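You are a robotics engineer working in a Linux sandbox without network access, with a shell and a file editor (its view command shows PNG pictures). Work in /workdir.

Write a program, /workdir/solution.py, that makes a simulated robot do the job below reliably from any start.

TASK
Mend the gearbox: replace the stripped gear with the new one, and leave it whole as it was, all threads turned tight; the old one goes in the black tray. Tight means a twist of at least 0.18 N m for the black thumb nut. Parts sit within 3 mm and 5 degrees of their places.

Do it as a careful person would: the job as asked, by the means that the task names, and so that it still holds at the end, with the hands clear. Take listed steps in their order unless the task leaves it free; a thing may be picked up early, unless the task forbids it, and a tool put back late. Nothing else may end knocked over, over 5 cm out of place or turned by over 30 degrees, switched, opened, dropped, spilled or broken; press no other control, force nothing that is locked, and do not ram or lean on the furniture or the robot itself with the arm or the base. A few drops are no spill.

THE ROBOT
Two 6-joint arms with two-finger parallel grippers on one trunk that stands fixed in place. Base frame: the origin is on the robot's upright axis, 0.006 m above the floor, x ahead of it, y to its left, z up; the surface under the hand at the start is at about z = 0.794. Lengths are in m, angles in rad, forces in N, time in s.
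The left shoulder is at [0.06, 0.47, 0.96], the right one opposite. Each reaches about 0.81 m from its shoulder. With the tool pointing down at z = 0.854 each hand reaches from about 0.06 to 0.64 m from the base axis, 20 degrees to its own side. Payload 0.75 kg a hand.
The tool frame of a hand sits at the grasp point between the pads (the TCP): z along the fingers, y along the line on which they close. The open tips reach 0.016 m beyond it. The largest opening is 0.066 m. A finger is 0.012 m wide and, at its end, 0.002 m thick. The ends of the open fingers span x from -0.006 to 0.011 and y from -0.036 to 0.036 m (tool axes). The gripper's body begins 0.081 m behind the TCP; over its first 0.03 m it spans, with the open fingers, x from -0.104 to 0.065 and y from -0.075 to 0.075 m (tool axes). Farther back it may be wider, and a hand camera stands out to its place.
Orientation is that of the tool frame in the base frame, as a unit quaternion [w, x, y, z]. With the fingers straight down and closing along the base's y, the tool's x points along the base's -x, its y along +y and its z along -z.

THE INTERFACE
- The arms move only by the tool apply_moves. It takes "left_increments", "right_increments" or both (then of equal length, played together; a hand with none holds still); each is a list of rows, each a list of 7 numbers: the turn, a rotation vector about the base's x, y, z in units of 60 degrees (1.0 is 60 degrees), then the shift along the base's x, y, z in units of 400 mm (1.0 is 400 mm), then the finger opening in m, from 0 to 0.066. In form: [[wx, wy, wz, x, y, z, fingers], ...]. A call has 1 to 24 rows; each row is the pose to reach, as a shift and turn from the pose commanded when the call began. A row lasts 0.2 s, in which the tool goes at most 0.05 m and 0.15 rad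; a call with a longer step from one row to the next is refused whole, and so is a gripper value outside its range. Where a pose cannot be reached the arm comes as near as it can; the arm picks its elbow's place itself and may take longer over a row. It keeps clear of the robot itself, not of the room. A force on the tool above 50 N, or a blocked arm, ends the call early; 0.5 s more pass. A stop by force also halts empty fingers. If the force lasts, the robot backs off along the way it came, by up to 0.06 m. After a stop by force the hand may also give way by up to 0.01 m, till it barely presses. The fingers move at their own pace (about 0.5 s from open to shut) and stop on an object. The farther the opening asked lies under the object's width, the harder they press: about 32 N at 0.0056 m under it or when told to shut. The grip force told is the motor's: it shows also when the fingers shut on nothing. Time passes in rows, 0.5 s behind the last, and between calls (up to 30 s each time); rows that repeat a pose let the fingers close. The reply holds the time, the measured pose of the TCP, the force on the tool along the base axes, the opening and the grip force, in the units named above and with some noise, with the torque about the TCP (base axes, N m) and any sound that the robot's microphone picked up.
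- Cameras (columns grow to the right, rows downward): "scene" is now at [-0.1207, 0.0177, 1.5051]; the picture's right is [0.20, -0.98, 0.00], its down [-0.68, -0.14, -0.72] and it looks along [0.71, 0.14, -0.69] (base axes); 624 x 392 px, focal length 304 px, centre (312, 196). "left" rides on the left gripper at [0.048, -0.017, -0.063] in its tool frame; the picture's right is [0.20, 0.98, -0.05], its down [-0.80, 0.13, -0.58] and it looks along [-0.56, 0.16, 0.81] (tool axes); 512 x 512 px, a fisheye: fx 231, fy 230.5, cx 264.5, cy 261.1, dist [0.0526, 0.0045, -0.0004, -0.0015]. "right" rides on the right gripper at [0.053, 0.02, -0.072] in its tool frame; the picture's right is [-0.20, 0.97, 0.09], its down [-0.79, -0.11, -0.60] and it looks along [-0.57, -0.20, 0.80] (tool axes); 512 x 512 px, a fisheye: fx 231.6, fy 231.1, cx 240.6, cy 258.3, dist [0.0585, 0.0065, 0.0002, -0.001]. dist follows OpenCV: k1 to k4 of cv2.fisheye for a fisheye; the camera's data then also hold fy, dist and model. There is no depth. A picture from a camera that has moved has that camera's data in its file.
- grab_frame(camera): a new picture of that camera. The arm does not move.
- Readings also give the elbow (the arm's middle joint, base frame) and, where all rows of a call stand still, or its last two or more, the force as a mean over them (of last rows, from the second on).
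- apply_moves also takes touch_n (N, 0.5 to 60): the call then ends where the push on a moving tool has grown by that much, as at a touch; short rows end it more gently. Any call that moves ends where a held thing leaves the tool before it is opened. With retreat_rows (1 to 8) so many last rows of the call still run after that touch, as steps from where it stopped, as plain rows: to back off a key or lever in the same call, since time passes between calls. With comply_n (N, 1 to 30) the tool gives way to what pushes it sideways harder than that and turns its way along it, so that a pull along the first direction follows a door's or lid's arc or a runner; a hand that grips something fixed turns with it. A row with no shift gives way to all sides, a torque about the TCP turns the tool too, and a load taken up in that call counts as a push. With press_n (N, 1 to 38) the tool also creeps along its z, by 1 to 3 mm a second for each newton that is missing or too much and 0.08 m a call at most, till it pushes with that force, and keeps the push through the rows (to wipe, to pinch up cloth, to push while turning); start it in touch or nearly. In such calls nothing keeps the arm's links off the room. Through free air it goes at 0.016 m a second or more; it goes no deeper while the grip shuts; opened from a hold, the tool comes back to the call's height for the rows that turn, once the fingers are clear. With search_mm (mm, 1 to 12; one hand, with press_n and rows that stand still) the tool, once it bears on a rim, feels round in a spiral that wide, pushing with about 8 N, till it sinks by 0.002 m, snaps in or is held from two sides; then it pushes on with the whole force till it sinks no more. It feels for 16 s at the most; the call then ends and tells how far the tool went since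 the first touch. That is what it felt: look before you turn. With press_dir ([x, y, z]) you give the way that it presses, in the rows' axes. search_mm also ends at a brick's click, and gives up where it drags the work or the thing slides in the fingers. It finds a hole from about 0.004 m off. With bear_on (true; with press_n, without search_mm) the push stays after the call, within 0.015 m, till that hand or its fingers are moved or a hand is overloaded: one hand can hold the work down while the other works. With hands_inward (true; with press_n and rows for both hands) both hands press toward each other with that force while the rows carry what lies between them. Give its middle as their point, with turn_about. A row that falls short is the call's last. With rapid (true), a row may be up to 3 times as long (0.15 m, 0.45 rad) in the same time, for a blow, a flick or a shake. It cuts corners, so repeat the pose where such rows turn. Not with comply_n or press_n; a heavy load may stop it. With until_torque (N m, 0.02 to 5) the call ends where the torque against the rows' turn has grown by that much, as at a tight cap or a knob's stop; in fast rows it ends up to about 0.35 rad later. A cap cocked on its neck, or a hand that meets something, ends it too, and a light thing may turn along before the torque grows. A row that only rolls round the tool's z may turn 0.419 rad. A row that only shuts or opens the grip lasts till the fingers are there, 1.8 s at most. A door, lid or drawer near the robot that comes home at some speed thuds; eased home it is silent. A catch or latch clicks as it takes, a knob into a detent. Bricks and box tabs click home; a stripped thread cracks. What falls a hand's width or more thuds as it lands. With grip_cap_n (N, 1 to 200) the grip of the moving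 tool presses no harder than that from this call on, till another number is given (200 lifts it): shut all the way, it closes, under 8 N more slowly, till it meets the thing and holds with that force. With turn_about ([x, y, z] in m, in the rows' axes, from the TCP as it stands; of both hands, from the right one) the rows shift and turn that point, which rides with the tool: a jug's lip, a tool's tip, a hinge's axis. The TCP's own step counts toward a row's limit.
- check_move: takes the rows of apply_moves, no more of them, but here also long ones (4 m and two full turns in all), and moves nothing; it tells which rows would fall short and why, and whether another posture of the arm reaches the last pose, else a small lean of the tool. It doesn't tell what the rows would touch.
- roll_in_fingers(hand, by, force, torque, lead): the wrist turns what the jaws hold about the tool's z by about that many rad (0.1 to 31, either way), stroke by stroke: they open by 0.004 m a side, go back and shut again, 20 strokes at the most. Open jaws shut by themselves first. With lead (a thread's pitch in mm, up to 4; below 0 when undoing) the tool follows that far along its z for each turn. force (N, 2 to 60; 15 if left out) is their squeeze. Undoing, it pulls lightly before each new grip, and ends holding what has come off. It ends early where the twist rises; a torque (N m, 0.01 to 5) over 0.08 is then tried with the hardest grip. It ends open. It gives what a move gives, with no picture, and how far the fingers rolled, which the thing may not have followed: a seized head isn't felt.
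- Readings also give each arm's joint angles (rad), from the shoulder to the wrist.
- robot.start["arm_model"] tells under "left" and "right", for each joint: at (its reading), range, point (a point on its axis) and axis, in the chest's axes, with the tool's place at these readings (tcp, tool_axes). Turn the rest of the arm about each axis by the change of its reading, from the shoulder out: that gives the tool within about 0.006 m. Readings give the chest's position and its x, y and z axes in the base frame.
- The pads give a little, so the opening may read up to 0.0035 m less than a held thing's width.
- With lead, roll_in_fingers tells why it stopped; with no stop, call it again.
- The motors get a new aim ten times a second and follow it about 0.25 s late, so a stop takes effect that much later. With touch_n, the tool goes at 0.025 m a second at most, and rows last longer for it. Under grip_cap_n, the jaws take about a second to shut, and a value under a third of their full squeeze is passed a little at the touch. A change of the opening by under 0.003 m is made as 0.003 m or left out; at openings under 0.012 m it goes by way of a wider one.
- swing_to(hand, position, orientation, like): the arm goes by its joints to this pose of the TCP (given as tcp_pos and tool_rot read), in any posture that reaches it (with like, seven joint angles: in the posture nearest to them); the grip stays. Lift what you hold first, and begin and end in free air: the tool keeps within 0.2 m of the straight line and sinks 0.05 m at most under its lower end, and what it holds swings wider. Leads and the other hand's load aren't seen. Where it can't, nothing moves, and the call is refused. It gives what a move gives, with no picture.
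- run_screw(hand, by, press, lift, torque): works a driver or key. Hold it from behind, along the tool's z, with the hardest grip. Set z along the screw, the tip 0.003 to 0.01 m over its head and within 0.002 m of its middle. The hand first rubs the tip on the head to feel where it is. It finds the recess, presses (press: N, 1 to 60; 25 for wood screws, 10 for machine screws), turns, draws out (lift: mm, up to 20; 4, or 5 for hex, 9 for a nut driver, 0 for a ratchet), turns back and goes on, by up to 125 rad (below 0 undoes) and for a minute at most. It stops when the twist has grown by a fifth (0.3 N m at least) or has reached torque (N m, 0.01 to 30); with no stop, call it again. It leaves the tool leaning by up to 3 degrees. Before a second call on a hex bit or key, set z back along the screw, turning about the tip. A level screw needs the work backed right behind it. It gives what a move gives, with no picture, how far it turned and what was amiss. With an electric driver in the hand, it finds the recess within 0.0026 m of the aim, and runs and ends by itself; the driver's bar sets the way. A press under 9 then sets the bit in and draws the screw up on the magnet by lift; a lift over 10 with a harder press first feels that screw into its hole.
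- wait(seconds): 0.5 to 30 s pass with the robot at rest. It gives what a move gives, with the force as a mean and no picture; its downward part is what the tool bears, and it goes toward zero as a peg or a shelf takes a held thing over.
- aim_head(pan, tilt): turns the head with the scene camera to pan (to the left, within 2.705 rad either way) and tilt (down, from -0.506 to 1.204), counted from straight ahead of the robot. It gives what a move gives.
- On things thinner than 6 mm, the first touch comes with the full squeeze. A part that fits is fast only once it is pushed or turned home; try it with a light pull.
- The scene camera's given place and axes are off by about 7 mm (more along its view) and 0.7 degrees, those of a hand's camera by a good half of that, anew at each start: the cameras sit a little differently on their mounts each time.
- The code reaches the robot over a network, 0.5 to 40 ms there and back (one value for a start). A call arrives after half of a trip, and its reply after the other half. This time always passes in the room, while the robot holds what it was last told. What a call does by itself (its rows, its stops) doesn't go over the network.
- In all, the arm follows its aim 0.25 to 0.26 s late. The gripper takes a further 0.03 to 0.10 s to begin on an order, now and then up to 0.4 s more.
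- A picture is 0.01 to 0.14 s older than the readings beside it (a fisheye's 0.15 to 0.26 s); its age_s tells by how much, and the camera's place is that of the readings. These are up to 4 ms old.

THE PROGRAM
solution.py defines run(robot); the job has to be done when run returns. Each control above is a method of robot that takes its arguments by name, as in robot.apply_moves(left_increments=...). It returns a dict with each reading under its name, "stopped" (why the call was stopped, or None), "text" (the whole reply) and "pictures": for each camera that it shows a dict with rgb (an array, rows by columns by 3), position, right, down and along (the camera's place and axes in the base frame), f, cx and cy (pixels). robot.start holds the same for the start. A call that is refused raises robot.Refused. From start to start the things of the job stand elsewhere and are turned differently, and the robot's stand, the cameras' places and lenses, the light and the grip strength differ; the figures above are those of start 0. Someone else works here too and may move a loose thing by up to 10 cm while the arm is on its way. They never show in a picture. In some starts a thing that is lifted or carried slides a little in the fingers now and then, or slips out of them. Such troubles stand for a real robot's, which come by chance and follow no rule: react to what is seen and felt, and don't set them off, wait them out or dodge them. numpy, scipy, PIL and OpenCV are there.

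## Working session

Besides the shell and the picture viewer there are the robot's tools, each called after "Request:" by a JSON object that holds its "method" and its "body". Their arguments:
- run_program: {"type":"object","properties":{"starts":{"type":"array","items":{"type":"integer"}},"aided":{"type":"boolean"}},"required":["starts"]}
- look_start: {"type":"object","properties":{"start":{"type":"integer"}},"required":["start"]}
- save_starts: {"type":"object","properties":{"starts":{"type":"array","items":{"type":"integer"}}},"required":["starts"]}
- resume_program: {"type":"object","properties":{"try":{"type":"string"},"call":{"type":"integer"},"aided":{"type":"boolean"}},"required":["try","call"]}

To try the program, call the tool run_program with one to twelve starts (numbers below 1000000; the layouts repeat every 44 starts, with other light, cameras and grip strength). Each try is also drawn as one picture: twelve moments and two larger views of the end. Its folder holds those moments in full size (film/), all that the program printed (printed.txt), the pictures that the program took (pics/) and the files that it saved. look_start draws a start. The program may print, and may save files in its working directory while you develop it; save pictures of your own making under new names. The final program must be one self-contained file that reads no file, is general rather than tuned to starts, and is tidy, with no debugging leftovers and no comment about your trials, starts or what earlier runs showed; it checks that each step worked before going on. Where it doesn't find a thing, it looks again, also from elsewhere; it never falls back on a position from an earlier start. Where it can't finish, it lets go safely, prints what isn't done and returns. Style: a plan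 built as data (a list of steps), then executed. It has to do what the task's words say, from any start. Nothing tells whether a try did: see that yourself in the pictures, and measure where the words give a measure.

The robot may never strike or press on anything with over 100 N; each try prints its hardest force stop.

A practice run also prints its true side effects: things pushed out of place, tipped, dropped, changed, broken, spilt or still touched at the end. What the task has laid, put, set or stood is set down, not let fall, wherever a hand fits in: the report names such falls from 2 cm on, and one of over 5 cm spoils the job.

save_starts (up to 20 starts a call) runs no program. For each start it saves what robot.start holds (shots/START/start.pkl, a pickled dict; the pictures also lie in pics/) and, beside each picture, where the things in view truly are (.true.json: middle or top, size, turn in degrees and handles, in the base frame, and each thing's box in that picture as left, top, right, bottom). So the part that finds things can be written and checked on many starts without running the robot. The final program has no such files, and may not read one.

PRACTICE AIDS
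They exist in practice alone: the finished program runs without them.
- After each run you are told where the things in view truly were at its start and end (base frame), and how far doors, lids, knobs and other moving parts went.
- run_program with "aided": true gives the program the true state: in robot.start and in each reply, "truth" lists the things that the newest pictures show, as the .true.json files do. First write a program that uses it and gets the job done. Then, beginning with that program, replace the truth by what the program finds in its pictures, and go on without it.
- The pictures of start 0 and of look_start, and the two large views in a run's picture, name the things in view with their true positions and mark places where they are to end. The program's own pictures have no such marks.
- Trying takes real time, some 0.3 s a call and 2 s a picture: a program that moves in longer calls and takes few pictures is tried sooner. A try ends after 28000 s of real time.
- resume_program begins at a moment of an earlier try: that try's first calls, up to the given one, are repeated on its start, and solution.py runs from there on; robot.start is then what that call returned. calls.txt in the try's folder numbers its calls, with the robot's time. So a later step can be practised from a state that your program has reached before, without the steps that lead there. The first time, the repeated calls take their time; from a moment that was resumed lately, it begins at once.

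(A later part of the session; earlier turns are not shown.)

```bash
cd /workdir && cat src/h_plan.py src/i_job.py
```

```text
# ---------------------------------------------------------------- choosing grips and places

TIP = 16 * MM  # from the TCP to the fingertips
AJAR = 14 * MM  # how much wider than a part the jaws open
AWKWARD = 10.0  # the cost of a pose at one of its limits
REACH = (0.54, 0.595)  # from shoulder to wrist: with ease, and at most
LEANS = (0, -0.1, 0.1, -0.2, 0.2, -0.3, 0.3, -0.4, 0.4, -0.5, 0.5)
ALL_ROUND = np.arange(24) * np.pi / 12
LENGTHWISE = np.add.outer([0, np.pi], [0, -0.25, 0.25, -0.5, 0.5]).ravel()

Stands = namedtuple("Stands", "poses costs ignore")  # poses that a part might take, and what it may touch there
Choice = namedtuple("Choice", "cost arm grip source target")


def ramp(value, easy, limit):
    """A cost that grows from nothing at easy to AWKWARD at limit."""
    return AWKWARD * np.maximum((value - easy) / (limit - easy), 0) ** 3


def turned(pose, yaws):
    return np.array([pose @ level((0, 0, 0), yaw) for yaw in yaws])


def spread_out(poses, points):
    """The points in each of the poses."""
    return points @ poses[:, :3, :3].transpose(0, 2, 1) + poses[:, None, :3, 3]


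def bearing(vectors):
    return np.arctan2(vectors[..., 1], vectors[..., 0])


def hand_points(arm, opening):
    """Points that bound the hand, in tool axes: fingers, body and camera."""
    sections = [(-4, 11, 2, 16), (-10, 15, 12, -7), (-17, 21, 22, -29), (-30, 40, 26, -50)]
    points = [(x, side * (opening / MM / 2 + y), z) for *xs, y, z in sections for x in xs for side in (1, -1)]
    points += [(x, y, -81) for x in (-104, -20, 65) for y in (-75, 0, 75)]
    points += [arm.mount[:3, 3] / MM + (x, y, 8) for x in (-15, 20) for y in (-20, 20)]
    return np.array(points) * MM


class Planner:
    """Chooses the arm, the grip and the place for a part."""

    def __init__(self, world, bench):
        self.world, self.bench = world, bench

    def best(self, arm, stands, grip=np.eye(4), opening=WIDE):
        """The cost and pose of the stand that the arm serves best with this grip."""
        tools = stands.poses @ grip
        wrists = tools[:, :3, 3] - arm.hand_length * tools[:, :3, 2] - arm.shoulder
        rolls = abs(wrap(bearing(-tools[:, :3, 0]) - bearing(wrists)))
        costs = stands.costs + ramp(norm(wrists + 0.02 * UP), *REACH) + ramp(rolls, 2.3, 2.85) + 0.05 * rolls
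        few = np.argsort(costs)[:300]
        points = spread_out(tools[few], hand_points(arm, opening))
        costs = costs[few] + ramp(self.world.room(points, stands.ignore).min(1), 0.025, 0.002)
        costs += ramp(self.bench.room(points).min(1), 0.04, -0.004)
        return costs.min(), stands.poses[few[costs.argmin()]]

    def opening(self, part):
        return min(part.width * self.world.size + AJAR, WIDE)

    def grip(self, part, turn=0.0, lean=0.0):
        """The tool's pose in a part's axes. A nut lies on the wrist's axis, the rest in the middle of the pads."""
        pad = np.array([0 if part in self.world.nuts else 2.5 * MM, 0, TIP])
        tips = part.grip * self.world.size + UP * abs(lean) * 4 * MM
        return pointing_down(tips, turn) @ frame(rot((0, lean, 0))) @ frame(None, -pad)

    def choose(self, part, targets):
        """The best way to take a part from where it is to one of the targets."""
        sources, best = self.present(part), None
        for lean in LEANS[:1] if part in self.world.nuts else LEANS:
            for arm in self.world.arms:
                for turn in (0,) if part.round else (0, np.pi):
                    grip = self.grip(part, turn, lean)
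                    cost, source = self.best(arm, sources, grip, self.opening(part))
                    cost += ramp(abs(lean), -0.2, 0.42 if self.world in (*sources.ignore, *targets.ignore) else 0.7)
                    cost += 0.5 * turn * (part is self.world.rod)  # the fingers would hide its long end
                    if best is None or cost < best.cost:
                        more, target = self.best(arm, targets, grip, self.opening(part))
                        if best is None or cost + more < best.cost:
                            best = Choice(cost + more, arm, grip, source, target)
        return best

    def present(self, part):
        """A part where it is."""
        world, pose = self.world, self.world.pose(part)
        if part.holder is world:
            return self.seat(part, frame(world.box[:3, :3], pose[:3, 3]) if part.round else pose)
        around = [tray for tray in world.trays if outside(apply(inv(tray.local), pose[:3, 3]), tray.half) < 0]
        return Stands(turned(pose, ALL_ROUND if part.round else [0]), 0.0, (part, *around))

    def seat(self, part, pose=None):
        """A part in the gearbox. The jaws close across it, clear of the other shafts."""
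        yaws = ALL_ROUND if part in self.world.nuts else LENGTHWISE if part.round else np.zeros(1)
        costs = 0.0 if part in self.world.nuts else 4 * np.sin(yaws) ** 2
        return Stands(turned(self.world.seat(part) if pose is None else pose, yaws), costs, (part, self.world))

    def tray(self, part):
        """A part on the floor of the black tray."""
        places = np.array([(x, y, 4) for x in (-10, 0, 10) for y in (-10, 0, 10)]) * MM
        poses = np.concatenate([turned(self.world.bin.local @ level(place), ALL_ROUND) for place in places])
        return Stands(poses, np.repeat(100 * norm(places[:, :2]), len(ALL_ROUND)), (part, self.world.bin))

    def aside(self, part, taker=None):
        """A part on the bare table near the gearbox, if need be where another arm can take it."""
        world, steps = self.world, np.arange(-0.32, 0.33, 0.0125)
        places = world.box[:3, 3] + [(x, y, 0) for x in steps for y in steps]
        places = places[np.minimum(self.bench.inside(places), world.room(places, (part,))) > part.half.min()]
        if not len(places):
            raise Failure(f"there is no room on the table for the {part.name}")
        poses = np.tile(turned(np.eye(4), ALL_ROUND), (len(places), 1, 1))
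        poses[:, :3, 3] = places = np.repeat(places, len(ALL_ROUND), 0)
        points = spread_out(poses, rim(part.half * world.size))
        costs = ramp(self.bench.inside(points).min(1), 0.035, -0.004) + 8 * norm(places - world.box[:3, 3])
        costs += ramp(world.room(points, (part,)).min(1), 0.045, 0.008)
        if taker:
            costs += 60 * np.maximum(norm((places - taker.shoulder)[:, :2]) - 0.52, 0)
        return Stands(poses, costs - costs.min(), (part,))

    def stretch(self, poses):
        """The cost of reaching both nuts, with the gearbox in each of these poses."""
        world = self.world
        nuts = spread_out(poses, np.array([nut.seat[:3, 3] for nut in world.nuts]) * world.size)
        spans = [norm(nuts + UP * (0.04 + arm.hand_length) - arm.shoulder) for arm in world.arms]
        return ramp(np.min(spans, 0), *REACH).sum(1)

    def slid(self, part, home=None):
        """The gearbox slid to where the arms reach its nuts, or back home."""
        world, steps = self.world, np.arange(-10, 11) * 0.01
        origin = world.box if home is None else level((*home[:2, 3], world.table), yaw_of(home))
        moves = np.array([(x, y, 0, 0, 0, yaw) for x in steps for y in steps for yaw in np.linspace(-0.3, 0.3, 5)])
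        poses = np.array([moved(origin, move) for move in moves])
        points = spread_out(poses, rim(np.array([0.096, 0.042]) * world.size) + [0.006, 0, 0])
        costs = 40 * norm((poses - world.box)[:, :2, 3]) + 4 * abs(moves[:, 5])
        costs += ramp(world.room(points, (world,)).min(1), 0.02, 0)
        if home is None:
            costs += self.stretch(poses) + ramp(self.bench.inside(points).min(1), 0.02, -0.015)
        else:
            costs += ramp(norm(moves[:, :2]), 0.012, 0.03) + ramp(abs(moves[:, 5]), 0, 0.3)
        return Stands(poses, costs - costs.min(), (world,))

    def book(self):
        """Keeps a place on the table for each part that is laid aside, the most demanding first."""
        world = self.world
        for part in (world.cover, *world.nuts, world.rod, world.green):
            if part.holder is not world:
                continue
            choice = self.choose(part, self.aside(part))
            part.booked = choice.target
            note("booked", part.name, choice.arm.side, round(choice.cost, 1), choice.target[:3, 3] * 1000)

    def viewpoint(self, arm, target, distance, turn=0.0, lean=0.0):
        """The cost and tool pose of a view of target from above, with the wrist near this turn and lean."""
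        eye, out = arm.mount[:3, 3], unit((target - arm.shoulder) * [1, 1, 0])
        aside = np.cross(out, UP)
        options = [(far, twist, tip) for far in (0, 0.03, 0.06) for twist in wrap(ALL_ROUND)
                   for tip in np.arange(-0.4, 0.8, 0.1)]
        tools = []
        for far, twist, tip in options:
            tool = frame(rot(aside * tip) @ rot(UP * (bearing(out) + twist)) @ DOWN)
            tools.append(shifted(tool, target - apply(tool, eye + (distance + far) * unit([0.025, 0, TIP] - eye))))
        tools, (far, twist, tip) = np.array(tools), np.transpose(options)
        costs = 20 * far + (twist - turn) ** 2 + 15 * (tip - lean) ** 2
        costs += ramp(tools[:, 2, 3] - self.world.table, 0.125, 0.11)
        return self.best(arm, Stands(tools, costs, ()))


# ---------------------------------------------------------------- getting about and looking

CROSSING = 0.115  # the TCP's height over the table at which hand and load clear the gearbox
LYING = np.array([5 * MM, 5 * MM, 1.5 * MM, 0.005, 0.005, 0.08])  # how far a part may be off: on the table,
HELD = np.array([2 * MM, 0.3 * MM, 2 * MM, 0.012, 0.04, 0.012])  # in the fingers,
PIVOTING = HELD * [0.3, 1, 0.2, 1, 1, 1]  # in the fingers if it is long and held by one end,
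THREADED = np.array([0.4 * MM, 0.4 * MM, 3 * MM, 0.01, 0.01, 1e-4])  # and on a stud or shaft
WIDER = (16, 10, 6, 3, 2)  # pixels within which the edges of a part that has shifted are sought


class Scout:
    """Moves the hands about and finds things with the cameras."""

    def __init__(self, robot):
        self.robot, self.world = robot, World(robot)
        self.planner = self.home = None
        self.tracked = False  # whether the last picture showed the gearbox where it should be

    def nearest(self, position):
        return min(self.world.arms, key=lambda arm: norm(arm.shoulder - position))

    def raised(self, pose):
        return shifted(pose, UP * max(self.world.table + CROSSING - pose[2, 3], 0))

    def rise(self, arm):
        if arm.pose[2, 3] < self.world.table + CROSSING - 5 * MM:
            arm.go(self.raised(arm.pose), pace=0.02)

    def withdraw(self, busy=None):
        """Brings the arms to rest, save a busy one."""
        for arm in self.world.arms:
            if arm is not busy:
                self.rise(arm)
                arm.rest()

    def travel(self, arm, goal):
        """Goes up, across and down to goal, with the other arm at rest; the hand turns where it has room."""
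        self.withdraw(arm)
        middle = arm.shoulder + 0.85 * (self.world.box[:3, 3] - arm.shoulder)

        def carried(pose, place):
            turn = bearing(place - arm.shoulder) - bearing(pose[:3, 3] - arm.shoulder)
            return frame(rot(UP * turn) @ pose[:3, :3], (*place[:2], pose[2, 3]))

        end = self.raised(goal)
        arm.unfold(shifted(carried(end, middle), 0.04 * UP))
        self.rise(arm)
        arm.play[:] = 0
        start = arm.pose
        places = np.array([(start[:3, 3] + end[:3, 3]) / 2, start[:3, 3], end[:3, 3], (*middle[:2], end[2, 3])])
        sweep = 0.13 * np.column_stack([np.cos(ALL_ROUND), np.sin(ALL_ROUND), 0 * ALL_ROUND]) + 0.08 * UP
        place = places[np.minimum(self.planner.bench.room(places[:, None] + sweep).min(1), 0.02).argmax()]
        arm.go(carried(start, place), carried(end, place), end)
        if end[2, 3] > goal[2, 3] + MM:
            arm.go(goal, pace=0.02)

    def overview(self, pan):
        self.withdraw()
        self.robot.aim_head(pan=pan, tilt=0.95)
        return View(self.robot.grab_frame(camera="scene")["pictures"]["scene"])

    def view(self, target, distance, turn=0.0, lean=0.0, arm=None):
        """A hand picture of target, by default from the arm that gets there best; and that arm."""
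        arms = [arm] if arm else self.world.arms
        views = {arm: self.planner.viewpoint(arm, target, distance, turn, lean) for arm in arms}
        arm = min(views, key=lambda arm: views[arm][0] + 2 * arm.resting)
        self.travel(arm, views[arm][1])
        return arm, arm.snap()

    def look(self, arm):
        shot = arm.snap()
        self.tracked = self.world.track(arm, shot)
        note("look", self.tracked, truth=self.world)
        return shot

    def refine(self, arm, shot, part, spread):
        """Takes a part's pose from a picture that shows it about where it is expected; gives how well it does."""
        world, spread = self.world, np.r_[spread[:5], 1e-4 if part.round else spread[5]]
        share, pose = 0.0, None
        for wider, reaches, doubt, gain in ((spread, CLOSE, 1, 0), (spread, NEAR, 0.95, 0.04), (spread, WIDER, 0.97, 0.03),
                                            (3 * spread + np.repeat([MM, 0], 3), WIDER, 0.75, 0.12)):
            if share < doubt:
                other = world.locate(arm, shot, part, [world.pose(part)], wider, reaches)
                if other[0] > share + gain:
                    share, pose = other
        if share > GOOD:
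            world.assign(part, part.holder, pose)
        return share

    def spot(self, arm, shot, part):
        """Seeks a lying part in a picture, round where it is thought to be; False if it is not there."""
        world = self.world
        guesses = world.guesses(arm, shot, part, np.r_[part.local[:2, 3], world.table + 2 * MM])
        if part in (world.cover, world.rod):
            guesses = [pose for guess in guesses for pose in turned(guess, (0, np.pi))]
        share, pose = world.locate(arm, shot, part, guesses, LYING * [1, 1, 3, 1, 1, 1], (8, 5, 3, 2))
        if share > SURE:
            if part in world.trays:
                pose[2, 3] = world.table
            world.assign(part, None, pose)
        return share > SURE

    def haunts(self, part):
        """Where to look for a part, and from which side: where it was, then where overviews suggest."""
        last = self.world.pose(part)
        for turn in (0, 2.1, -2.1):
            yield last, turn
        for pan in (0, -0.5, 0.5):
            for guess in self.world.suggest(self.overview(pan), part)[:3]:
                if self.planner.bench.room(guess[:3, 3] + 0.1 * UP) > 0:
                    yield guess, 4 * pan

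    def seek_box(self, arm=None):
        """Finds the gearbox; gives the arm and the picture that showed it."""
        world = self.world
        for pose, turn in self.haunts(world.case):
            world.state[[0, 1, 3]] = *pose[:2, 3], yaw_of(pose)
            seeker, shot = self.view(pose[:3, 3] + 0.04 * UP, 0.21, turn, 0.15, arm)
            if seeker.bracket is seeker.told:
                seeker.calibrate([seeker.first, shot])
            if world.track(seeker, shot, search=True):
                return seeker, shot
        raise Failure("the gearbox is nowhere to be seen")

    def seek(self, part, arm=None):
        """Finds a lying part; gives the arm and the picture that showed it."""
        for pose, turn in self.haunts(part):
            part.local = level((*pose[:2, 3], self.world.table), yaw_of(pose))
            seeker, shot = self.view(part.local[:3, 3], 0.19, turn, arm=arm)
            if self.spot(seeker, shot, part):
                note("found", part.name, part.local[:3, 3] * 1000)
                return seeker, shot
            if arm and turn < 0:
                raise Mishap(f"the {part.name} is not where it was")
        raise Failure(f"the {part.name} is nowhere to be seen")

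    def calibrate(self, arm):
        """Learns an arm's errors from pictures of the gearbox from several sides."""
        world, shots = self.world, [arm.first, self.seek_box(arm)[1]]
        for distance, turn, lean in ((0.17, -1.7, 0.1), (0.17, 1.7, 0.1), (0.16, 0, 0.5), (0.14, 0, 0)):
            shots.append(self.view(world.box[:3, 3] + 0.04 * UP, distance, turn, lean, arm)[1])
            if len(shots) < 5:
                arm.calibrate(shots)
            self.tracked = world.track(arm, shots[-1])
            note("track", self.tracked, truth=world)
        note("offsets", arm.offset * 1000, arm.bend * 1000)

    def survey(self):
        """Maps the bench, calibrates both arms and finds the gearbox, the trays and the new gear."""
        world = self.world
        for pan in (0, -0.4, 0.4):
            view = self.overview(pan)
            for part in (world.case, *world.trays):
                guesses = world.suggest(view, part)
                if not guesses:
                    break
                if part is world.case:
                    world.state[[0, 1, 3]] = *guesses[0][:2, 3], yaw_of(guesses[0])
                else:
                    part.local = guesses[0]
            else:
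                break
        else:
            raise Failure(f"the {part.name} is nowhere to be seen")
        self.planner, rough = Planner(world, Bench(view, world)), world.box[:3, 3]
        for arm in sorted(world.arms, key=lambda arm: norm(arm.shoulder - rough)):
            self.calibrate(arm)
        if norm(world.box[:3, 3] - rough) < 0.05:
            self.planner.bench.shift(world.box[:3, 3] - rough)
        self.home = world.box
        for tray in sorted(world.trays, key=lambda tray: norm(tray.local[:3, 3] - arm.shoulder)):
            sight = self.seek(tray)
            if tray is world.spares:
                world.new.local = shifted(tray.local, 4 * MM * UP)
                if not self.spot(*sight, world.new):
                    self.seek(world.new)
```

```bash
cd /workdir && cat src/j_skills.py
```

```text
# ---------------------------------------------------------------- the work

STROKE = 2.9  # the wrist rolls this far to either side
TIGHT = 0.18  # N m
FRICTION, LOOSE, FIRM = 0.03, 0.14, 0.36  # twists as read: of the wrist alone, at most of a loose nut, and ample
SEATED = 1.8 * MM  # how far above its seat a held part may seem to be


class Job(Scout):
    """The skills that the plan's steps use."""

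    weight = 1.0  # the push on a nut that keeps the gearbox from turning along; it grows if need be

    def raised_by(self, part):
        """How far a part is above its seat."""
        return (self.world.pose(part) - self.world.seat(part))[2, 3]

    def check_grip(self, arm, part):
        if abs(arm.opening + 1.2 * MM - part.width * self.world.size) > 3 * MM:
            raise Mishap(f"the fingers do not hold the {part.name}")

    def check_hold(self, arm, part, play=PLAY):
        """Sees how a part sits in the fingers."""
        self.check_grip(arm, part)
        local = part.local
        side = np.sign(local[1, 1])
        part.local = frame(rot(np.cross(local[:3, 1], (0, side, 0))) @ local[:3, :3], local[:3, 3] * [1, 0, 1])
        shot = arm.snap()
        if self.refine(arm, shot, part, PIVOTING if part is self.world.rod else HELD) < FAIR:
            raise Mishap(f"the {part.name} has shifted in the fingers")
        self.tracked = self.world.track(arm, shot, play)
        note("hold", arm.opening, part.local[:3, 3] * 1000, rotvec(DOWN @ part.local[:3, :3]) * 1000, self.tracked, truth=self.world)

    # ------------------------------------------------------------ taking and putting

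    def sight(self, arm, part):
        """Sees just where a part lies or sits."""
        shot, last = self.look(arm), part.local
        if part.holder is self.world:
            seen = self.tracked and self.refine(arm, shot, part, part.slack or THREADED) > FAIR
        else:
            share = self.refine(arm, shot, part, LYING)
            seen = share > 0.85 or self.spot(arm, shot, part) or share > GOOD
            if part.round:
                part.local = frame(last[:3, :3], part.local[:3, 3])
        if not seen or norm((part.local - last)[:3, 3]) > 0.02:
            raise Mishap(f"the {part.name} is not where it was")

    def grasp(self, part, choice):
        """Brings the fingers down round a part, looking as they go, and shuts them."""
        world, arm = self.world, choice.arm
        world.assign(part, part.holder, choice.source)
        top, length = (part.height - part.grip[2]) * world.size, 0 if part.round else 0.03

        def goal(height):
            return shifted(world.pose(part) @ choice.grip, UP * height)

        arm.jaws = self.planner.opening(part)
        self.travel(arm, goal(top + 0.03))
        self.sight(arm, part)
        for _ in range(3):
            arm.reach(goal(top + 5 * MM), 1.5 * MM, 3 * MM, length=length)
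            self.sight(arm, part)
            if norm(gap(goal(0), arm.pose)[:2]) < 4 * MM:
                break
        if part.holder is world or part.grip[2] > 0:
            arm.reach(goal(0), MM, length=length)
        else:
            arm.reach(goal(2 * MM - part.grip[2]), MM, 2 * MM, length=length)
            arm.land(goal(-4 * MM)[2, 3])
        arm.grip(0, 25)

    def pick(self, part, choice):
        """Grips a part and lifts it clear."""
        world, arm = self.world, choice.arm
        seated = part.holder is world
        self.grasp(part, choice)
        world.assign(part, arm)
        world.loosen(SLIDE * seated)
        self.check_hold(arm, part, STRAIN)
        low = arm.pose
        arm.go(shifted(low, UP * (part.free * world.size * seated + 8 * MM)), pace=0.004)
        world.loosen(SLIDE * seated)
        self.check_hold(arm, part)
        if seated and not self.tracked:
            arm.go(low, pace=0.004)
            raise Mishap(f"the gearbox moved with the {part.name}")

    def release(self, arm, part, holder):
        """Lets go of a part that has landed and draws the hand up."""
        self.world.assign(part, holder)
        arm.grip(self.planner.opening(part))
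        arm.go(shifted(arm.pose, UP * (part.height - part.grip[2] + 12 * MM)), pace=0.008)

    def lower(self, arm, part, target, clearance=2 * MM):
        """Lowers a held part to the table at target and lets go of it there."""
        goal = target @ inv(part.local)
        self.travel(arm, shifted(goal, 0.03 * UP))
        arm.go(shifted(goal, clearance * UP), pace=0.008)
        if not arm.land(goal[2, 3] - 0.015):
            raise Mishap(f"nothing bears the {part.name}")
        note("landed", gap(goal, arm.pose) * 1000)
        self.release(arm, part, None)
        part.local, part.booked = level(part.local[:3, 3], yaw_of(part.local)), None

    def stand(self, arm, part, stands):
        """The best of the stands for a part as the arm holds it."""
        return self.planner.best(arm, stands, inv(part.local), self.planner.opening(part))[1]

    def set_down(self, arm, part, stands):
        """Puts a held part down on one of the stands."""
        self.lower(arm, part, self.stand(arm, part, stands), 4 * MM)
        self.sight(arm, part)

    def insert(self, arm, part, target, depth):
        """Lowers a held part onto its shaft, studs or guide, till it is at most depth above target."""
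        world = self.world
        target = inv(world.box) @ target
        mouth, length = part.free * world.size, 0 if part.round else 0.7 * part.half[0]

        def goal(height):
            return shifted(world.box @ target, UP * height) @ inv(part.local)

        def see(play):
            self.check_hold(arm, part, play)
            if not self.tracked:
                raise Mishap("the gearbox is not where it was")

        see(PLAY)
        for _ in range(3):
            arm.reach(goal(mouth + 4 * MM), 1.5 * MM, 2.5 * MM, point=part.local[:3, 3], length=length)
            see(PLAY)
            arm.trim(goal(0.55 * mouth if part is world.rod else mouth), 0.6 * MM, part.local[:3, 3], length, landing=True)
            for width in (0, 0.014, 0.02, 0.026):
                if width:
                    arm.wiggle(width, 1.5 * width * (not part.round))
                if not arm.land(goal(min(mouth, self.raised_by(part)) - 3 * MM)[2, 3]):
                    arm.go(goal(0), pace=0.004)
                    arm.land(goal(-4 * MM)[2, 3])
                note("down", width, self.raised_by(part) * 1000, gap(goal(0), arm.pose) * 1000)
                if self.raised_by(part) < depth:
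                    break
            world.loosen()
            see(STRAIN)
            note("seen", self.raised_by(part) * 1000, gap(goal(0), arm.pose) * 1000)
            if self.raised_by(part) < depth and norm(gap(goal(0), arm.pose)[:2]) < 2.5 * MM:
                return
            arm.go(shifted(arm.pose, UP * (mouth + 5 * MM - self.raised_by(part))), pace=0.004)
        raise Mishap(f"the {part.name} does not go into its seat")

    def fetch(self, part, place):
        """Takes up a part with an arm that reaches its place; by way of the table if none reaches both."""
        planner = self.planner
        for _ in range(4):
            stands = place(part)
            choice = planner.choose(part, stands)
            note("choice", part.name, choice.arm.side, choice.cost, rotvec(choice.grip[:3, :3] @ DOWN), choice.target[:3, 3] * 1000)
            relay = None
            if choice.cost > AWKWARD:
                stands = planner.aside(part, self.nearest(stands.poses[0, :3, 3]))
                relay = planner.choose(part, stands)
                note("relay", part.name, relay.arm.side, relay.cost, rotvec(relay.grip[:3, :3] @ DOWN), relay.target[:3, 3] * 1000)
            if relay is None or norm((relay.target - relay.source)[:3, 3]) < 0.03:
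                self.pick(part, choice)
                return choice.arm
            self.pick(part, relay)
            self.set_down(relay.arm, part, stands)
        raise Failure(f"no arm can take the {part.name} to its place")

    def take_out(self, part):
        """Lifts a part out of the gearbox and lays it aside."""
        if part.holder is self.world:
            stands = self.planner.aside(part)
            choice = self.planner.choose(part, stands)
            note("choice", part.name, choice.arm.side, choice.cost, rotvec(choice.grip[:3, :3] @ DOWN), choice.target[:3, 3] * 1000)
            self.pick(part, choice)
            self.set_down(choice.arm, part, stands)

    def discard(self, part):
        """Sets a part down in the black tray."""
        tray = self.world.bin
        arm = self.fetch(part, self.planner.tray)
        self.travel(arm, self.raised(self.stand(arm, part, self.planner.tray(part)) @ inv(part.local)))
        if not self.spot(arm, arm.snap(), tray):
            self.seek(tray, arm)
        self.set_down(arm, part, self.planner.tray(part))
        if outside(apply(inv(tray.local), part.local[:3, 3]), tray.half) > -0.018:
            raise Mishap(f"the {part.name} is not in the {tray.name}")

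    def check_seat(self, arm, part, height=2 * MM):
        """Sees that a part that was let go of sits in its seat, at most this far above it."""
        world, part.local = self.world, part.seat.copy()
        world.loosen()
        if self.refine(arm, self.look(arm), part, np.maximum(part.slack or 0, THREADED)) < GOOD:
            raise Mishap(f"the {part.name} is not to be seen in its seat")
        miss = gap(part.local, part.seat)
        note("seated", part.name, miss * 1000)
        miss[0] *= 0.25 if part is world.rod else 1  # it can still be slid along
        if not self.tracked or norm(miss[:3]) > 2.5 * MM or miss[2] > height or norm(miss[3:]) > 0.07:
            raise Mishap(f"the {part.name} does not sit well")

    def put_in(self, part):
        """Puts a part into its seat in the gearbox."""
        arm = self.fetch(part, self.planner.seat)
        target = self.stand(arm, part, self.planner.seat(part))
        self.travel(arm, shifted(target, UP * (part.free + 0.025)) @ inv(part.local))
        self.insert(arm, part, target, SEATED)
        self.release(arm, part, self.world)
        self.check_seat(arm, part)

    def align(self, rod):
        """Slides the rod along its guide, by its outer end, till it is in its place."""
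        world = self.world
        arm = self.view(apply(world.seat(rod), (0.02, 0, 0)), 0.13)[0]

        def short():
            return world.box[:3, 0] * (rod.seat - rod.local)[0, 3] * world.size

        for _ in range(5):
            self.sight(arm, rod)
            note("align", rod.local[:3, 3] * 1000)
            if norm(short()) < 1.6 * MM:
                return
            choice = self.planner.choose(rod, self.planner.present(rod))
            arm = choice.arm
            self.grasp(rod, choice._replace(grip=shifted(choice.grip, (0.012, 0, 0))))
            self.check_grip(arm, rod)
            goal = shifted(arm.pose, short())
            world.assign(rod, arm)
            arm.reach(goal, 0.8 * MM, 3 * MM)
            self.release(arm, rod, world)
            self.check_seat(arm, rod)
        raise Mishap(f"the {rod.name} does not slide to its place")

    # ------------------------------------------------------------ the gearbox as a whole

    def drag(self, stands):
        """Grips the gearbox by its cover and slides it over the table to one of the stands."""
        world, case = self.world, self.world.case
        _, arm, grip, _, target = choice = self.planner.choose(case, stands)
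        note("drag", arm.side, choice.cost, rotvec(grip[:3, :3] @ DOWN), gap(target, world.box) * 1000)
        arm.jaws = WIDE
        self.travel(arm, shifted(world.box @ grip, 0.04 * UP))
        for height in (0.014, 0):
            self.look(arm)
            if not self.tracked:
                raise Mishap("the gearbox is not where it was")
            arm.reach(shifted(world.box @ grip, height * UP), 1.2 * MM, 2 * MM, length=0.03)
        arm.grip(0)
        self.check_grip(arm, case)
        grip, sag = inv(world.box) @ arm.pose, arm.sag
        for _ in range(30):
            miss = gap(target @ grip, arm.pose)
            left = max(norm(miss[:2]) / 0.009, abs(miss[5]) / 0.06)
            note("dragging", miss * 1000, (arm.sag - sag) * 1000)
            if left < 0.5 or abs(arm.sag - sag).max() > 0.3:
                break
            miss[[0, 1, 5]] /= max(left, 1)
            arm.go(moved(arm.pose, miss), pace=0.004)
        arm.ease(sag)
        arm.grip(WIDE)
        pose = arm.pose @ inv(grip)
        world.state[[0, 1, 3]] = *pose[:2, 3], yaw_of(pose)
        self.seek_box(arm)
        note("dragged", gap(target, world.box) * 1000, truth=world)

    def draw_near(self):
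        """Slides the gearbox nearer if the arms would be at full stretch over its nuts."""
        planner = self.planner
        for _ in range(2):
            stands, now = planner.slid(self.world.case), planner.stretch(self.world.box[None])[0]
            if now < 4 + planner.stretch(stands.poses[[stands.costs.argmin()]])[0]:
                break
            self.drag(stands)

    def slide_home(self):
        """Slides the gearbox back to where it stood."""
        for _ in range(3):
            miss = gap(self.home, self.world.box)
            if norm(miss[:2]) < 0.03 and abs(miss[5]) < 0.3:
                return
            self.drag(self.planner.slid(self.world.case, self.home))
        raise Failure("the gearbox does not slide back")

    # ------------------------------------------------------------ nuts

    def watch(self, arm, nut):
        """How far a gripped nut stands above its seat, by a new picture."""
        world, before = self.world, self.world.box
        world.loosen()
        self.check_hold(arm, nut, STRAIN)
        if not self.tracked or abs(gap(world.box, before)[5]) > 0.1:
            self.weight = min(self.weight + 2, 7)
            raise Mishap(f"the gearbox moved with the {nut.name}")
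        note("nut", round(self.raised_by(nut) * 1000, 2), arm.opening, self.leeway(arm, nut) * 1000)
        return self.raised_by(nut)

    def leeway(self, arm, nut):
        """How far the fingertips are above the cover."""
        return (arm.pose - self.world.seat(nut))[2, 3] - TIP

    def seize(self, arm, nut, roll, force):
        """Grips a nut on its stud afresh, with the wrist rolled to this angle."""
        world = self.world
        place = world.seat(nut)[:3, 3] + UP * np.clip(self.raised_by(nut), 0, nut.free * world.size + MM)
        tcp = place + self.planner.grip(nut)[:3, 3]
        world.assign(nut, world, level(place))
        arm.grip(self.planner.opening(nut) + 4 * MM)
        if self.leeway(arm, nut) < 3.5 * MM or norm(arm.pose[:2, 3] - tcp[:2]) > 3 * MM:
            arm.go(shifted(arm.pose, 0.015 * UP), arm.upright(tcp + 0.012 * UP), pace=0.008)
        arm.roll(roll)
        if not arm.reach(arm.upright(tcp), 0.8 * MM, 1.5 * MM):
            raise Mishap(f"the fingers do not get round the {nut.name}")
        arm.grip(0, force)
        world.assign(nut, arm, level(place, yaw_of(arm.pose) + np.pi))
        self.check_grip(arm, nut)

    def straddle(self, nut):
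        """Brings open fingers down on both sides of a nut on its stud; gives the arm."""
        world, grip = self.world, self.planner.grip(nut)
        arm = self.nearest(world.seat(nut)[:3, 3])
        arm.jaws = self.planner.opening(nut)
        world.assign(nut, world, self.planner.best(arm, self.planner.present(nut), grip, arm.jaws)[1])
        self.travel(arm, shifted(world.pose(nut) @ grip, 0.03 * UP))
        self.sight(arm, nut)
        arm.go(shifted(world.pose(nut) @ grip, 2 * MM * UP), pace=0.012)
        return arm

    def crack(self, arm, nut):
        """Begins to undo a gripped nut in small steps; True if it then turns freely."""
        arm.push(self.weight)
        for _ in range(4):
            arm.roll(arm.aim[5] + 0.17 * arm.undoing)
            twist = arm.twist
            self.watch(arm, nut)
            note("crack", twist, arm.twist)
            if min(twist, arm.twist) > -LOOSE:
                arm.push(0)
                return True
        return False

    def tug(self, arm, nut):
        """Pulls lightly on a gripped nut; True if it comes off its stud."""
        low = self.raised_by(nut)
        for least in (1.7 * MM, 3 * MM, 4.5 * MM):
            arm.push(-1)
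            rise = self.watch(arm, nut) - low
            if rise > 4.5 * MM:
                return True
            if rise < least:
                break
        arm.push(1)
        return False

    def unscrew(self, nut):
        """Turns a nut off its stud and lays it aside."""
        world = self.world
        if nut.holder is not world:
            return
        self.draw_near()
        self.planner.book()
        arm = self.straddle(nut)
        loose = False
        for stroke in range(18):
            self.seize(arm, nut, -STROKE * arm.undoing, 15 if loose else 200)
            loose = loose or self.crack(arm, nut)
            if not loose:
                continue
            arm.roll(STROKE * arm.undoing)
            if (self.watch(arm, nut) > 3.5 * MM or stroke > 6) and self.tug(arm, nut):
                break
        else:
            raise Mishap(f"the {nut.name} does not come off")
        arm.grip(0, 25)
        arm.go(shifted(arm.pose, 0.01 * UP), pace=0.005)
        self.check_hold(arm, nut)
        self.set_down(arm, nut, self.planner.aside(nut))

    def start_thread(self, nut):
        """Sets a nut on its stud and gives it a first turn; gives the arm."""
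        world = self.world
        arm = self.fetch(nut, self.planner.seat)
        self.travel(arm, shifted(self.stand(arm, nut, self.planner.seat(nut)), 0.03 * UP) @ inv(nut.local))
        arm.roll(STROKE * arm.undoing)
        self.insert(arm, nut, level(world.seat(nut)[:3, 3], yaw_of(world.pose(nut))), nut.free * world.size + SEATED)
        arm.roll(-STROKE * arm.undoing)
        self.watch(arm, nut)
        return arm

    def wind(self, arm):
        """Turns a gripped nut on in steps, small ones once it resists; gives the greatest twist that it stood."""
        arm.push(self.weight)
        resisted, twists = 0.0, [0.0, 0.0]
        while arm.aim[5] * arm.undoing > 0.3 - ROLL_MOST and resisted < 0.44 and np.mean(twists[-3:]) < FIRM:
            resists = max(twists[-2:]) > LOOSE
            step = 0.05 if resists or len(twists) < 4 else 0.25
            resisted = (resisted + step) * resists
            arm.roll(arm.aim[5] - step * arm.undoing)
            twists.append(arm.twist)
        note("twist", len(twists), *twists[-14:], arm.opening)
        arm.roll(arm.angles[5])
        return np.convolve(twists, np.ones(3) / 3).max() - FRICTION

    def screw_on(self, nut):
        """Screws a nut onto its stud till it has stood more than a tight twist in at least two grips."""
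        world = self.world
        self.draw_near()
        fresh = nut.holder is not world
        arm = self.start_thread(nut) if fresh else self.straddle(nut)
        proof = 0.0
        for stroke in range(15):
            briskly = fresh and stroke < 3 and self.raised_by(nut) > 2 * MM
            self.seize(arm, nut, STROKE * arm.undoing, 18 if briskly else 200)
            if briskly:
                arm.push(1)
                arm.roll(-STROKE * arm.undoing)
            twist = 0.0 if briskly else self.wind(arm)
            if self.watch(arm, nut) < SEATED and self.leeway(arm, nut) > 1.5 * MM:
                proof += np.clip((twist - TIGHT) / 0.08, 0, 1)
            if proof >= 2:
                break
        self.release(arm, nut, world)
        if self.raised_by(nut) > 4 * MM:
            self.unscrew(nut)
            raise Mishap(f"the thread of the {nut.name} has not taken")
        self.check_seat(arm, nut, 1.3 * MM)
        if proof < 2:
            raise Mishap(f"the {nut.name} does not get tight")

    # ------------------------------------------------------------ after a mishap

    def let_go(self):
        """Frees the hands. A part that is still held stays where it has a support, or is laid aside."""
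        world = self.world
        for arm in world.arms:
            arm.take(self.robot.wait(seconds=0.5))
            for part in [part for part in world.parts if part.holder is arm]:
                pose = world.pose(part)
                reach = part.free * world.size + (MM if part in world.nuts else -2 * MM)
                borne = norm((pose - world.seat(part))[:2, 3]) < 6 * MM and self.raised_by(part) < reach
                note("letgo", part.name, arm.opening, borne, pose[:3, 3] * 1000)
                if arm.opening > 4 * MM and not borne and pose[2, 3] > world.table + 8 * MM:
                    self.lower(arm, part, self.stand(arm, part, self.planner.aside(part)), 0.02)
                else:
                    self.release(arm, part, world if borne else None)
            if not arm.jaws:
                arm.grip(WIDE)
            self.rise(arm)

    def recover(self, parts):
        """Frees the hands and finds the gearbox and these parts again."""
        world = self.world
        touched = any(world.room(apply(arm.pose, (0, 0, TIP)), world.parts + world.trays) < 0.01 for arm in world.arms)
        self.let_go()
        if self.home is None:
            return
        last = world.box
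        arm, shot = self.seek_box()
        if not touched and norm((world.box - last)[:2, 3]) > 0.02:
            self.home = moved(self.home, gap(world.box, last))  # someone else has moved it
        for part in parts:
            guesses = [shifted(world.seat(part), UP * height) for height in np.arange(0, part.free, 4 * MM)]
            share, pose = world.locate(arm, shot, part, guesses, np.maximum(part.slack or 0, THREADED))
            if share > (GOOD if part.holder is world else SURE):
                world.assign(part, world, pose)
            else:
                world.assign(part, None)
                self.seek(part)
```

```bash
cd /workdir && cat src/z_plan.py dev/exp7.py dev/note.py dev/off.py dev/t4.py; cat dev/g.sh dev/ev.sh; ls runs | tail -20
```

```text
# ---------------------------------------------------------------- the plan

Step = namedtuple("Step", "words skill part", defaults=[None])

PLAN = [
    Step("look over the bench", Job.survey),
    Step("unscrew", Job.unscrew, "first nut"),
    Step("unscrew", Job.unscrew, "second nut"),
    Step("take off", Job.take_out, "cover"),
    Step("take out", Job.take_out, "rod"),
    Step("take out", Job.take_out, "green gear"),
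    Step("discard", Job.discard, "stripped gear"),
    Step("put in", Job.put_in, "new gear"),
    Step("put back", Job.put_in, "green gear"),
    Step("put back", Job.put_in, "rod"),
    Step("align", Job.align, "rod"),
    Step("put back", Job.put_in, "cover"),
    Step("screw on", Job.screw_on, "first nut"),
    Step("screw on", Job.screw_on, "second nut"),
    Step("leave the gearbox where it stood", Job.slide_home),
    Step("align", Job.align, "rod"),
    Step("take the hands away", Job.withdraw),
]
ATTEMPTS = 6


def describe(step):
    return f"{step.words} the {step.part}" if step.part else step.words


def perform(job, step):
    """Does one step; after a mishap it looks at things anew and tries again."""
    parts = [part for part in job.world.parts if part.name == step.part]
    for attempt in range(ATTEMPTS):
        try:
            if attempt:
                job.recover(parts)
            return step.skill(job, *parts)
        except (Mishap, job.robot.Refused) as mishap:
            print(f"{describe(step)}: {mishap}")
            note("MISHAP", mishap)
    raise Failure(f"it went wrong {ATTEMPTS} times")


def run(robot):
    job = Job(robot)
    for index, step in enumerate(PLAN):
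        try:
            perform(job, step)
        except Failure as failure:
            print(f"Stopped, because {failure}. Not done: {'; '.join(map(describe, PLAN[index:]))}.")
            with suppress(Failure, Mishap, robot.Refused):
                job.let_go()
                job.withdraw()
            return
    print("The gearbox is mended.")


def run(robot):
    robot=Spy(robot)
    job,i=restore(robot) if robot.start['t']>0 else (Job(robot),0)
    _JOB[0]=job
    for i in range(i,len(PLAN)):
        try:perform(job,PLAN[i])
        except Failure as e:
            print('FAILED',i,e);job.let_go();job.withdraw();return
        save(job,i+1)
    print('DONE')
import pickle,os,time as _time
np.set_printoptions(precision=1,suppress=True,linewidth=200)
_LOG=[];_T={};_TN=[None]
_NAMES={'cover':'red gearbox cover','rod':'orange pusher rod','white tray':'white spares tray'}
def note(*a,fit=None,truth=None):
    a=[round(float(x),4 if abs(x)<.1 else 2) if isinstance(x,(float,np.floating)) else x for x in a]
    if fit is not None:
        view,things,_=fit.scene(fit.x)[0];pts=[]
        for (s,pose),(P,E,N,W,_) in zip(things,fit.matches[0]):
            p=view.project(apply(pose,P));pts.append(np.c_[p,(abs(((p-E)*N).sum(1))<1.2)&(W>.2)])
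        with open('fits.pkl','ab') as f: pickle.dump((Spy.n,a[:2],np.vstack(pts).astype('f4'),[t[1] for t in things]),f)
    if truth is not None and _TN[0]:
        for t in _TN[0]:
            if t['name']=='gearbox' and 'centre' in t: a+=['TRUE box',t['centre'],t['yaw'],t['tilt'],'err',(truth.state[:2]-t['centre'][:2])*1000,round((truth.table-t['foot_top_z'][0])*1000,1),round(np.degrees(wrap(truth.state[3]))-t['yaw'],1),round(truth.size,3)]
    with open('log.txt','a') as f: print(f'[{Spy.n}]',*a,file=f)
def tr(*names):
    note('TRUTH',[(t['name'],t['centre'],t['foot_top_z'],t['yaw'],t['tilt']) for t in _TN[0] or [] if 'centre' in t and any(n in t['name'] for n in names)])
class Spy:
    n=0
    def __init__(s,r): s.r=r;s.start=r.start;s.Refused=r.Refused;s.last=r.start;s.see(r.start)
    def see(s,r):
        _TN[0]=r.get('truth');_T.update({t['name']:t for t in r.get('truth') or [] if 'centre' in t})
    def __getattr__(s,k):
        def f(**a):
            r=getattr(s.r,k)(**a);Spy.n+=1
            if k=='grab_frame': s.see(r);dump_state(Spy.n,a['camera'])
            else:
                s.last=r
                ex=[l for l in r['text'].split('\n') if not l.startswith(('t:','left_','right_','chest','head ','left joints allow','right joints allow','stops so far','stopped in row'))]
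                if ex or r['stopped']: note('REPLY',k,r['stopped'],ex)
            with open('calls.pkl','ab') as fh: pickle.dump((Spy.n,k,a,{x:y for x,y in r.items() if x!='pictures'}),fh)
            return r
        return f
_ARM=('aim','sag','band','jaws','resting','bracket','told','angles','opening','jacobian','flicked')
def save(job,i):
    w=job.world
    for a in w.arms:a.take(job.robot.wait(seconds=.5)) if a is w.arms[0] else a.take(w.arms[0].reply)
    def h(p): return None if p.holder is None else 'w' if p.holder is w else w.arms.index(p.holder)
    d=dict(i=i,n=Spy.n,start=job.robot.start,state=w.state.copy(),cov=w.covariance,arms=[{k:getattr(a,k) for k in _ARM} for a in w.arms],
        parts=[(h(p),p.local,p.seat) for p in w.parts+w.trays],bench=job.planner.bench.__dict__ if job.planner else None,T=_T,
        job={k:v for k,v in job.__dict__.items() if isinstance(v,(np.ndarray,float,int,bool))},booked=[p.booked for p in w.parts])
    pickle.dump(d,open(f'ck{i}.pkl','wb'));note('CHECKPOINT',i,'call',Spy.n,'t',w.arms[0].reply['t'],'cpu',round(_time.process_time()))
def restore(robot):
    """the checkpoint whose time is that of robot.start, from the run named in /workdir/dev/resume.txt"""
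    run,i=open('/workdir/dev/resume.txt').read().split();d=pickle.load(open(f'/workdir/runs/{run}/ck{i}.pkl','rb'))
    now=robot.start;robot.start=d['start'];job=Job(robot);w=job.world;Spy.n=d['n'];_T.update(d['T'])
    w.state[:]=d['state'];w.covariance=d['cov'];job.__dict__.update(d['job'])
    for a,v in zip(w.arms,d['arms']):a.__dict__.update(v);a.take(now)
    for p,(h,l,s) in zip(w.parts+w.trays,d['parts']):p.holder=None if h is None else w if h=='w' else w.arms[h];p.local=l;p.seat=s
    for p,b in zip(w.parts,d.get('booked',[])):p.booked=b
    b=Bench.__new__(Bench);b.__dict__.update(d['bench']);job.planner=Planner(w,b)
    return job,d['i']
_JOB=[None]
def dump_state(n,camera):
    job=_JOB[0]
    if job is None: return
    w=job.world
    def h(p): return None if p.holder is None else 'w' if p.holder is w else w.arms.index(p.holder)
    import traceback
    d=dict(n=n,camera=camera,state=w.state.copy(),cov=w.covariance,arms=[{k:getattr(a,k) for k in _ARM} for a in w.arms],parts=[(h(p),p.local,p.seat) for p in w.parts+w.trays],booked=[p.booked for p in w.parts],
        stack=[f.name for f in traceback.extract_stack()][:-2])
    with open('states.pkl','ab') as f: pickle.dump(d,f)
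"""situations(run) yields (n, job, arm, shot, truth, stack) for every picture, with the job as it was before that picture was used"""
from lib import *
import lib
def situations(run,ns=None,want=None):
    d=f'/workdir/runs/{run}';ck=pickle.load(open(sorted(glob.glob(d+'/ck*.pkl'))[0],'rb'))
    job=Job(Fake(ck['start']));w=job.world
    b=Bench.__new__(Bench);b.__dict__.update(ck['bench']);job.planner=Planner(w,b);job.__dict__.update(ck['job'])
    T={n:{t['name']:t for t in r.get('truth') or [] if 'centre' in t} for n,k,a,r in stream(d+'/calls.pkl') if k=='grab_frame'}
    for s in stream(d+'/states.pkl'):
        if ns is not None and s['n'] not in ns: continue
        w.state[:]=s['state'];w.covariance=s['cov']
        for a,v in zip(w.arms,s['arms']):a.__dict__.update(v)
        for p,(h,l,_) in zip(w.parts+w.trays,s['parts']):p.holder=None if h is None else w if h=='w' else w.arms[h];p.local=l
        for p,b in zip(w.parts,s['booked']):p.booked=b
        arm=([a for a in w.arms if a.side==s['camera']]+[None])[0]
        if want and not want(job,arm,s['stack']):continue
        view=View(picture(run,s['n']))
        yield s['n'],job,arm,Shot(view,arm.angles,arm.opening) if arm else view,T[s['n']],s['stack']
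def sit(run,n): return next(situations(run,[n]))
from lib import *
import time,os
def cases():
    for d in sorted(glob.glob('/workdir/runs/0*_start*')):
        run=d.split('/')[-1];s=int(run.split('start')[1])
        try:
            if run[:3]=='014':
                L,P,st,ex=load(run);yield run,s,[r for r in P.values() if 'scene' in r['pictures']][0]['pictures']['scene']
            elif run>'015' and os.path.exists(d+'/calls.pkl'):
                n,k,a,r=next(c for c in stream(d+'/calls.pkl') if c[1]=='grab_frame')
                if a['camera']=='scene' and n<12:yield run,s,picture(run,n)
        except Exception as e:print(run,repr(e))
if __name__=='__main__':
  C=list({s:(r,s,p) for r,s,p in cases() if s<46}.values())+[('s',s,start(s)['pictures']['scene']) for s in range(46)];t0=time.time()
  for run,s,pic in C:
    T=truth(s);w=World(Fake(start(s)));v=View(pic);o=[];bad=0;off=0
    for p,n in((w.case,'gearbox'),(w.spares,'white spares tray'),(w.bin,'black tray')):
        G=w.suggest(v,p);e=[norm(g[:2,3]-T[n]['centre'][:2]-off) for g in G];i=int(np.argmin(e)) if e else -1
        if p is w.case:w.state[:4]=*G[0][:3,3],yaw_of(G[0]);off=G[0][:2,3]-T[n]['centre'][:2];dy=round(np.degrees(wrap(yaw_of(G[0])-np.radians(T[n]['yaw']))));o+=[dy];bad|=abs(dy)>6
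        else:p.local=G[0]
        o+=[(i,round(e[0]*1e3))];bad|=e[0]>(.05 if p is w.case else .02)
    if bad:print(run,s,o)
  print(len(C),(time.time()-t0)/len(C))
#!/bin/bash
# g.sh run 'pattern' [width]
grep -E "^\[[0-9]+\] ($2)" /workdir/runs/$1/log.txt | sed 's/TRUE box//; s/  */ /g; s/\[ /[/g' | cut -c1-${3:-120}
#!/bin/bash
# ev.sh RUN a b [exclude]: log lines between calls
awk -v a=$2 -v b=$3 '{n=substr($1,2)+0; if(n>=a&&n<=b)print}' /workdir/runs/$1/log.txt | grep -vE "^\[[0-9]+\] (${4:-go|trim|reach|land|part|box}) " | sed 's/TRUE box//; s/  */ /g; s/\[ /[/g' | cut -c1-140
017_start21
018_start21
019_start21
020_start12
020_start35
021_start35
022_start0
022_start22
022_start35
022_start4
022_start6
022_start7
023_start133
023_start134
023_start135
023_start136
023_start137
023_start138
023_start140
023_start154
```

```bash
cd /workdir/dev && cat lib.py ed.py show.py rd.py; ls ../runs/023_start133 | head -30; ls ../runs/023_start133/pics | head -5
```

```text
import sys,glob,pickle,json
sys.path.insert(0,'/workdir/dev')
for _f in sorted(glob.glob('/workdir/src/[a-y]_*.py')): exec(compile(open(_f).read(),_f,'exec'))
from mont import mont,zoom
np.set_printoptions(precision=2,suppress=True,linewidth=200)
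def toolpose(r,h):
    q=r[h+'_tool_rot'];return frame(Rotation.from_quat([*q[1:],q[0]]).as_matrix(),r[h+'_tcp_pos'])
def start(s): return pickle.load(open(f'/workdir/shots/{s}/start.pkl','rb'))
def truth(s):
    T={}
    for c in ['scene','left','right']:
        for t in json.load(open(f'/workdir/shots/{s}/pics/000_{c}.true.json'))['things']:
            if 'centre' in t: T[t['name']]=t
    return T
def draw(fit,k=0,box=None,z=2,gamma=0.7,grid=0):
    view,things,_=fit.scene(fit.x)[k];pts=[];allp=[]
    for (s,pose),(P,E,N,W,_) in zip(things,fit.matches[k]):
        p=view.project(apply(pose,P));m=abs(((p-E)*N).sum(1));ok=(m<1.2)&(W>.2)
        pts+=[(p[ok],(0,255,0)),(p[~ok],(255,0,255))];allp.append(p)
    if box is None: box=(0,0,512,512)
    if isinstance(box,int):
        a=np.vstack(allp);c=np.clip(((a.min(0)+a.max(0))/2 if len(a) else np.array([256,256])).astype(int),box//2,512-box//2);box=(c[0]-box//2,c[1]-box//2,c[0]+box//2,c[1]+box//2)
    return zoom(view.rgb,box,z,gamma,grid,pts)
FITS=[]
QUIET=[1]
def note(*a,fit=None,truth=None):
    if not QUIET[0]: print(*a)
    if fit: FITS.append(fit)
class Fake:
    def __init__(s,st):s.start=st
def load(run):
    L,P,(st,ex)=pickle.load(open(f'/workdir/runs/{run}/log.pkl','rb'));return L,{n:r for n,c,l,r in P},st,ex
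def stream(f):
    with open(f,'rb') as h:
        while True:
            try: yield pickle.load(h)
            except EOFError: return
_NS={}
def picture(run,n):
    from PIL import Image
    if run not in _NS:_NS[run]=[m for m,k,a,r in stream(f'/workdir/runs/{run}/calls.pkl') if k=='grab_frame']
    ns=_NS[run]
    f=sorted(glob.glob(f'/workdir/runs/{run}/pics/*.png'),key=lambda f:int(f.split('/')[-1].split('_')[0]))[ns.index(n)-len(ns)];d=json.load(open(f[:-3]+'json'));d['rgb']=np.array(Image.open(f).convert('RGB'));return d
import os
def _p(p): return '/workdir/'+p if os.path.exists('/workdir/'+p) else '/workdir/src/'+p
def edit(p,*pairs):
    if isinstance(pairs[0],str): pairs=list(zip(pairs[::2],pairs[1::2]))
    p=_p(p);s=open(p).read()
    for a,b in pairs:
        assert a in s,(p,a)
        s=s.replace(a,b)
    open(p,'w').write(s)
def between(p,a,b,new):
    p=_p(p);s=open(p).read();i=s.index(a);j=s.index(b,i+1) if b else len(s)
    open(p,'w').write(s[:i]+new+s[j:])
"""show.py run n1 n2 [run2 n3 ...] [z=crop size] [raw]: pictures with the fitted points"""
from lib import *
crop=([int(a[2:]) for a in sys.argv if a.startswith('z=')]+[512])[0];ims=[];ns=[]
for arg in sys.argv[1:]:
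    if '_start' in arg: run=arg;F=list(stream(f'/workdir/runs/{run}/fits.pkl'))
    if not arg.isdigit():continue
    N=[m for m,k,a,r in stream(f'/workdir/runs/{run}/calls.pkl') if k=='grab_frame'];n=min(N,key=lambda m:abs(m-int(arg)));ns.append(run[9:]+':'+str(n))
    last={tuple(a):p for m,a,p,*_ in sorted((f for f in F if f[0]==n),key=lambda f:f[2][:,2].sum())};pts=[];c=np.array([256,256])
    for a,p in last.items():
        if 'raw' not in sys.argv:pts+=[(p[p[:,2]>0,:2],(0,255,0) if a[0]=='box' else (0,255,255)),(p[p[:,2]==0,:2],(255,0,255))]
        if a[0]=='part' and len(p):c=p[:,:2].mean(0)
    rgb=picture(run,n)['rgb']
    if rgb.shape[0]!=512:rgb=np.pad(rgb,((0,120),(0,0),(0,0)))[:,56:568]
    c=np.clip(c.astype(int),crop//2,512-crop//2);ims.append(zoom(rgb,(*(c-crop//2),*(c+crop//2)),400/crop,1 if 'lin' in sys.argv else .75,0,pts))
mont(ims,min(4,len(ims)),labels=ns)
"""rd.py run side from to: readings"""
from lib import *
run,h=sys.argv[1],{'l':'left','r':'right'}[sys.argv[2]];a,b=int(sys.argv[3]),int(sys.argv[4])
for n,k,args,r in stream(f'/workdir/runs/{run}/calls.pkl'):
    if k=='apply_moves' and a<=n<=b:
        print(n,np.round(np.array(r[h+'_tcp_pos'])*1000,1),np.array(r[h+'_joint angles'])[[0,1,3,4,5,6]].tolist(),r[h+'_contact_force'],r[h+'_moment'],r[h+'_opening'],r[h+'_grip_force'])
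calls.pkl
calls.txt
ck1.pkl
ck10.pkl
ck11.pkl
ck12.pkl
ck13.pkl
ck14.pkl
ck15.pkl
ck16.pkl
ck17.pkl
ck2.pkl
ck3.pkl
ck4.pkl
ck5.pkl
ck6.pkl
ck7.pkl
ck8.pkl
ck9.pkl
film
film.png
fits.pkl
log.txt
pics
printed.txt
solution.py
states.pkl
000_left.json
000_left.png
000_right.json
000_right.png
000_scene.json
```

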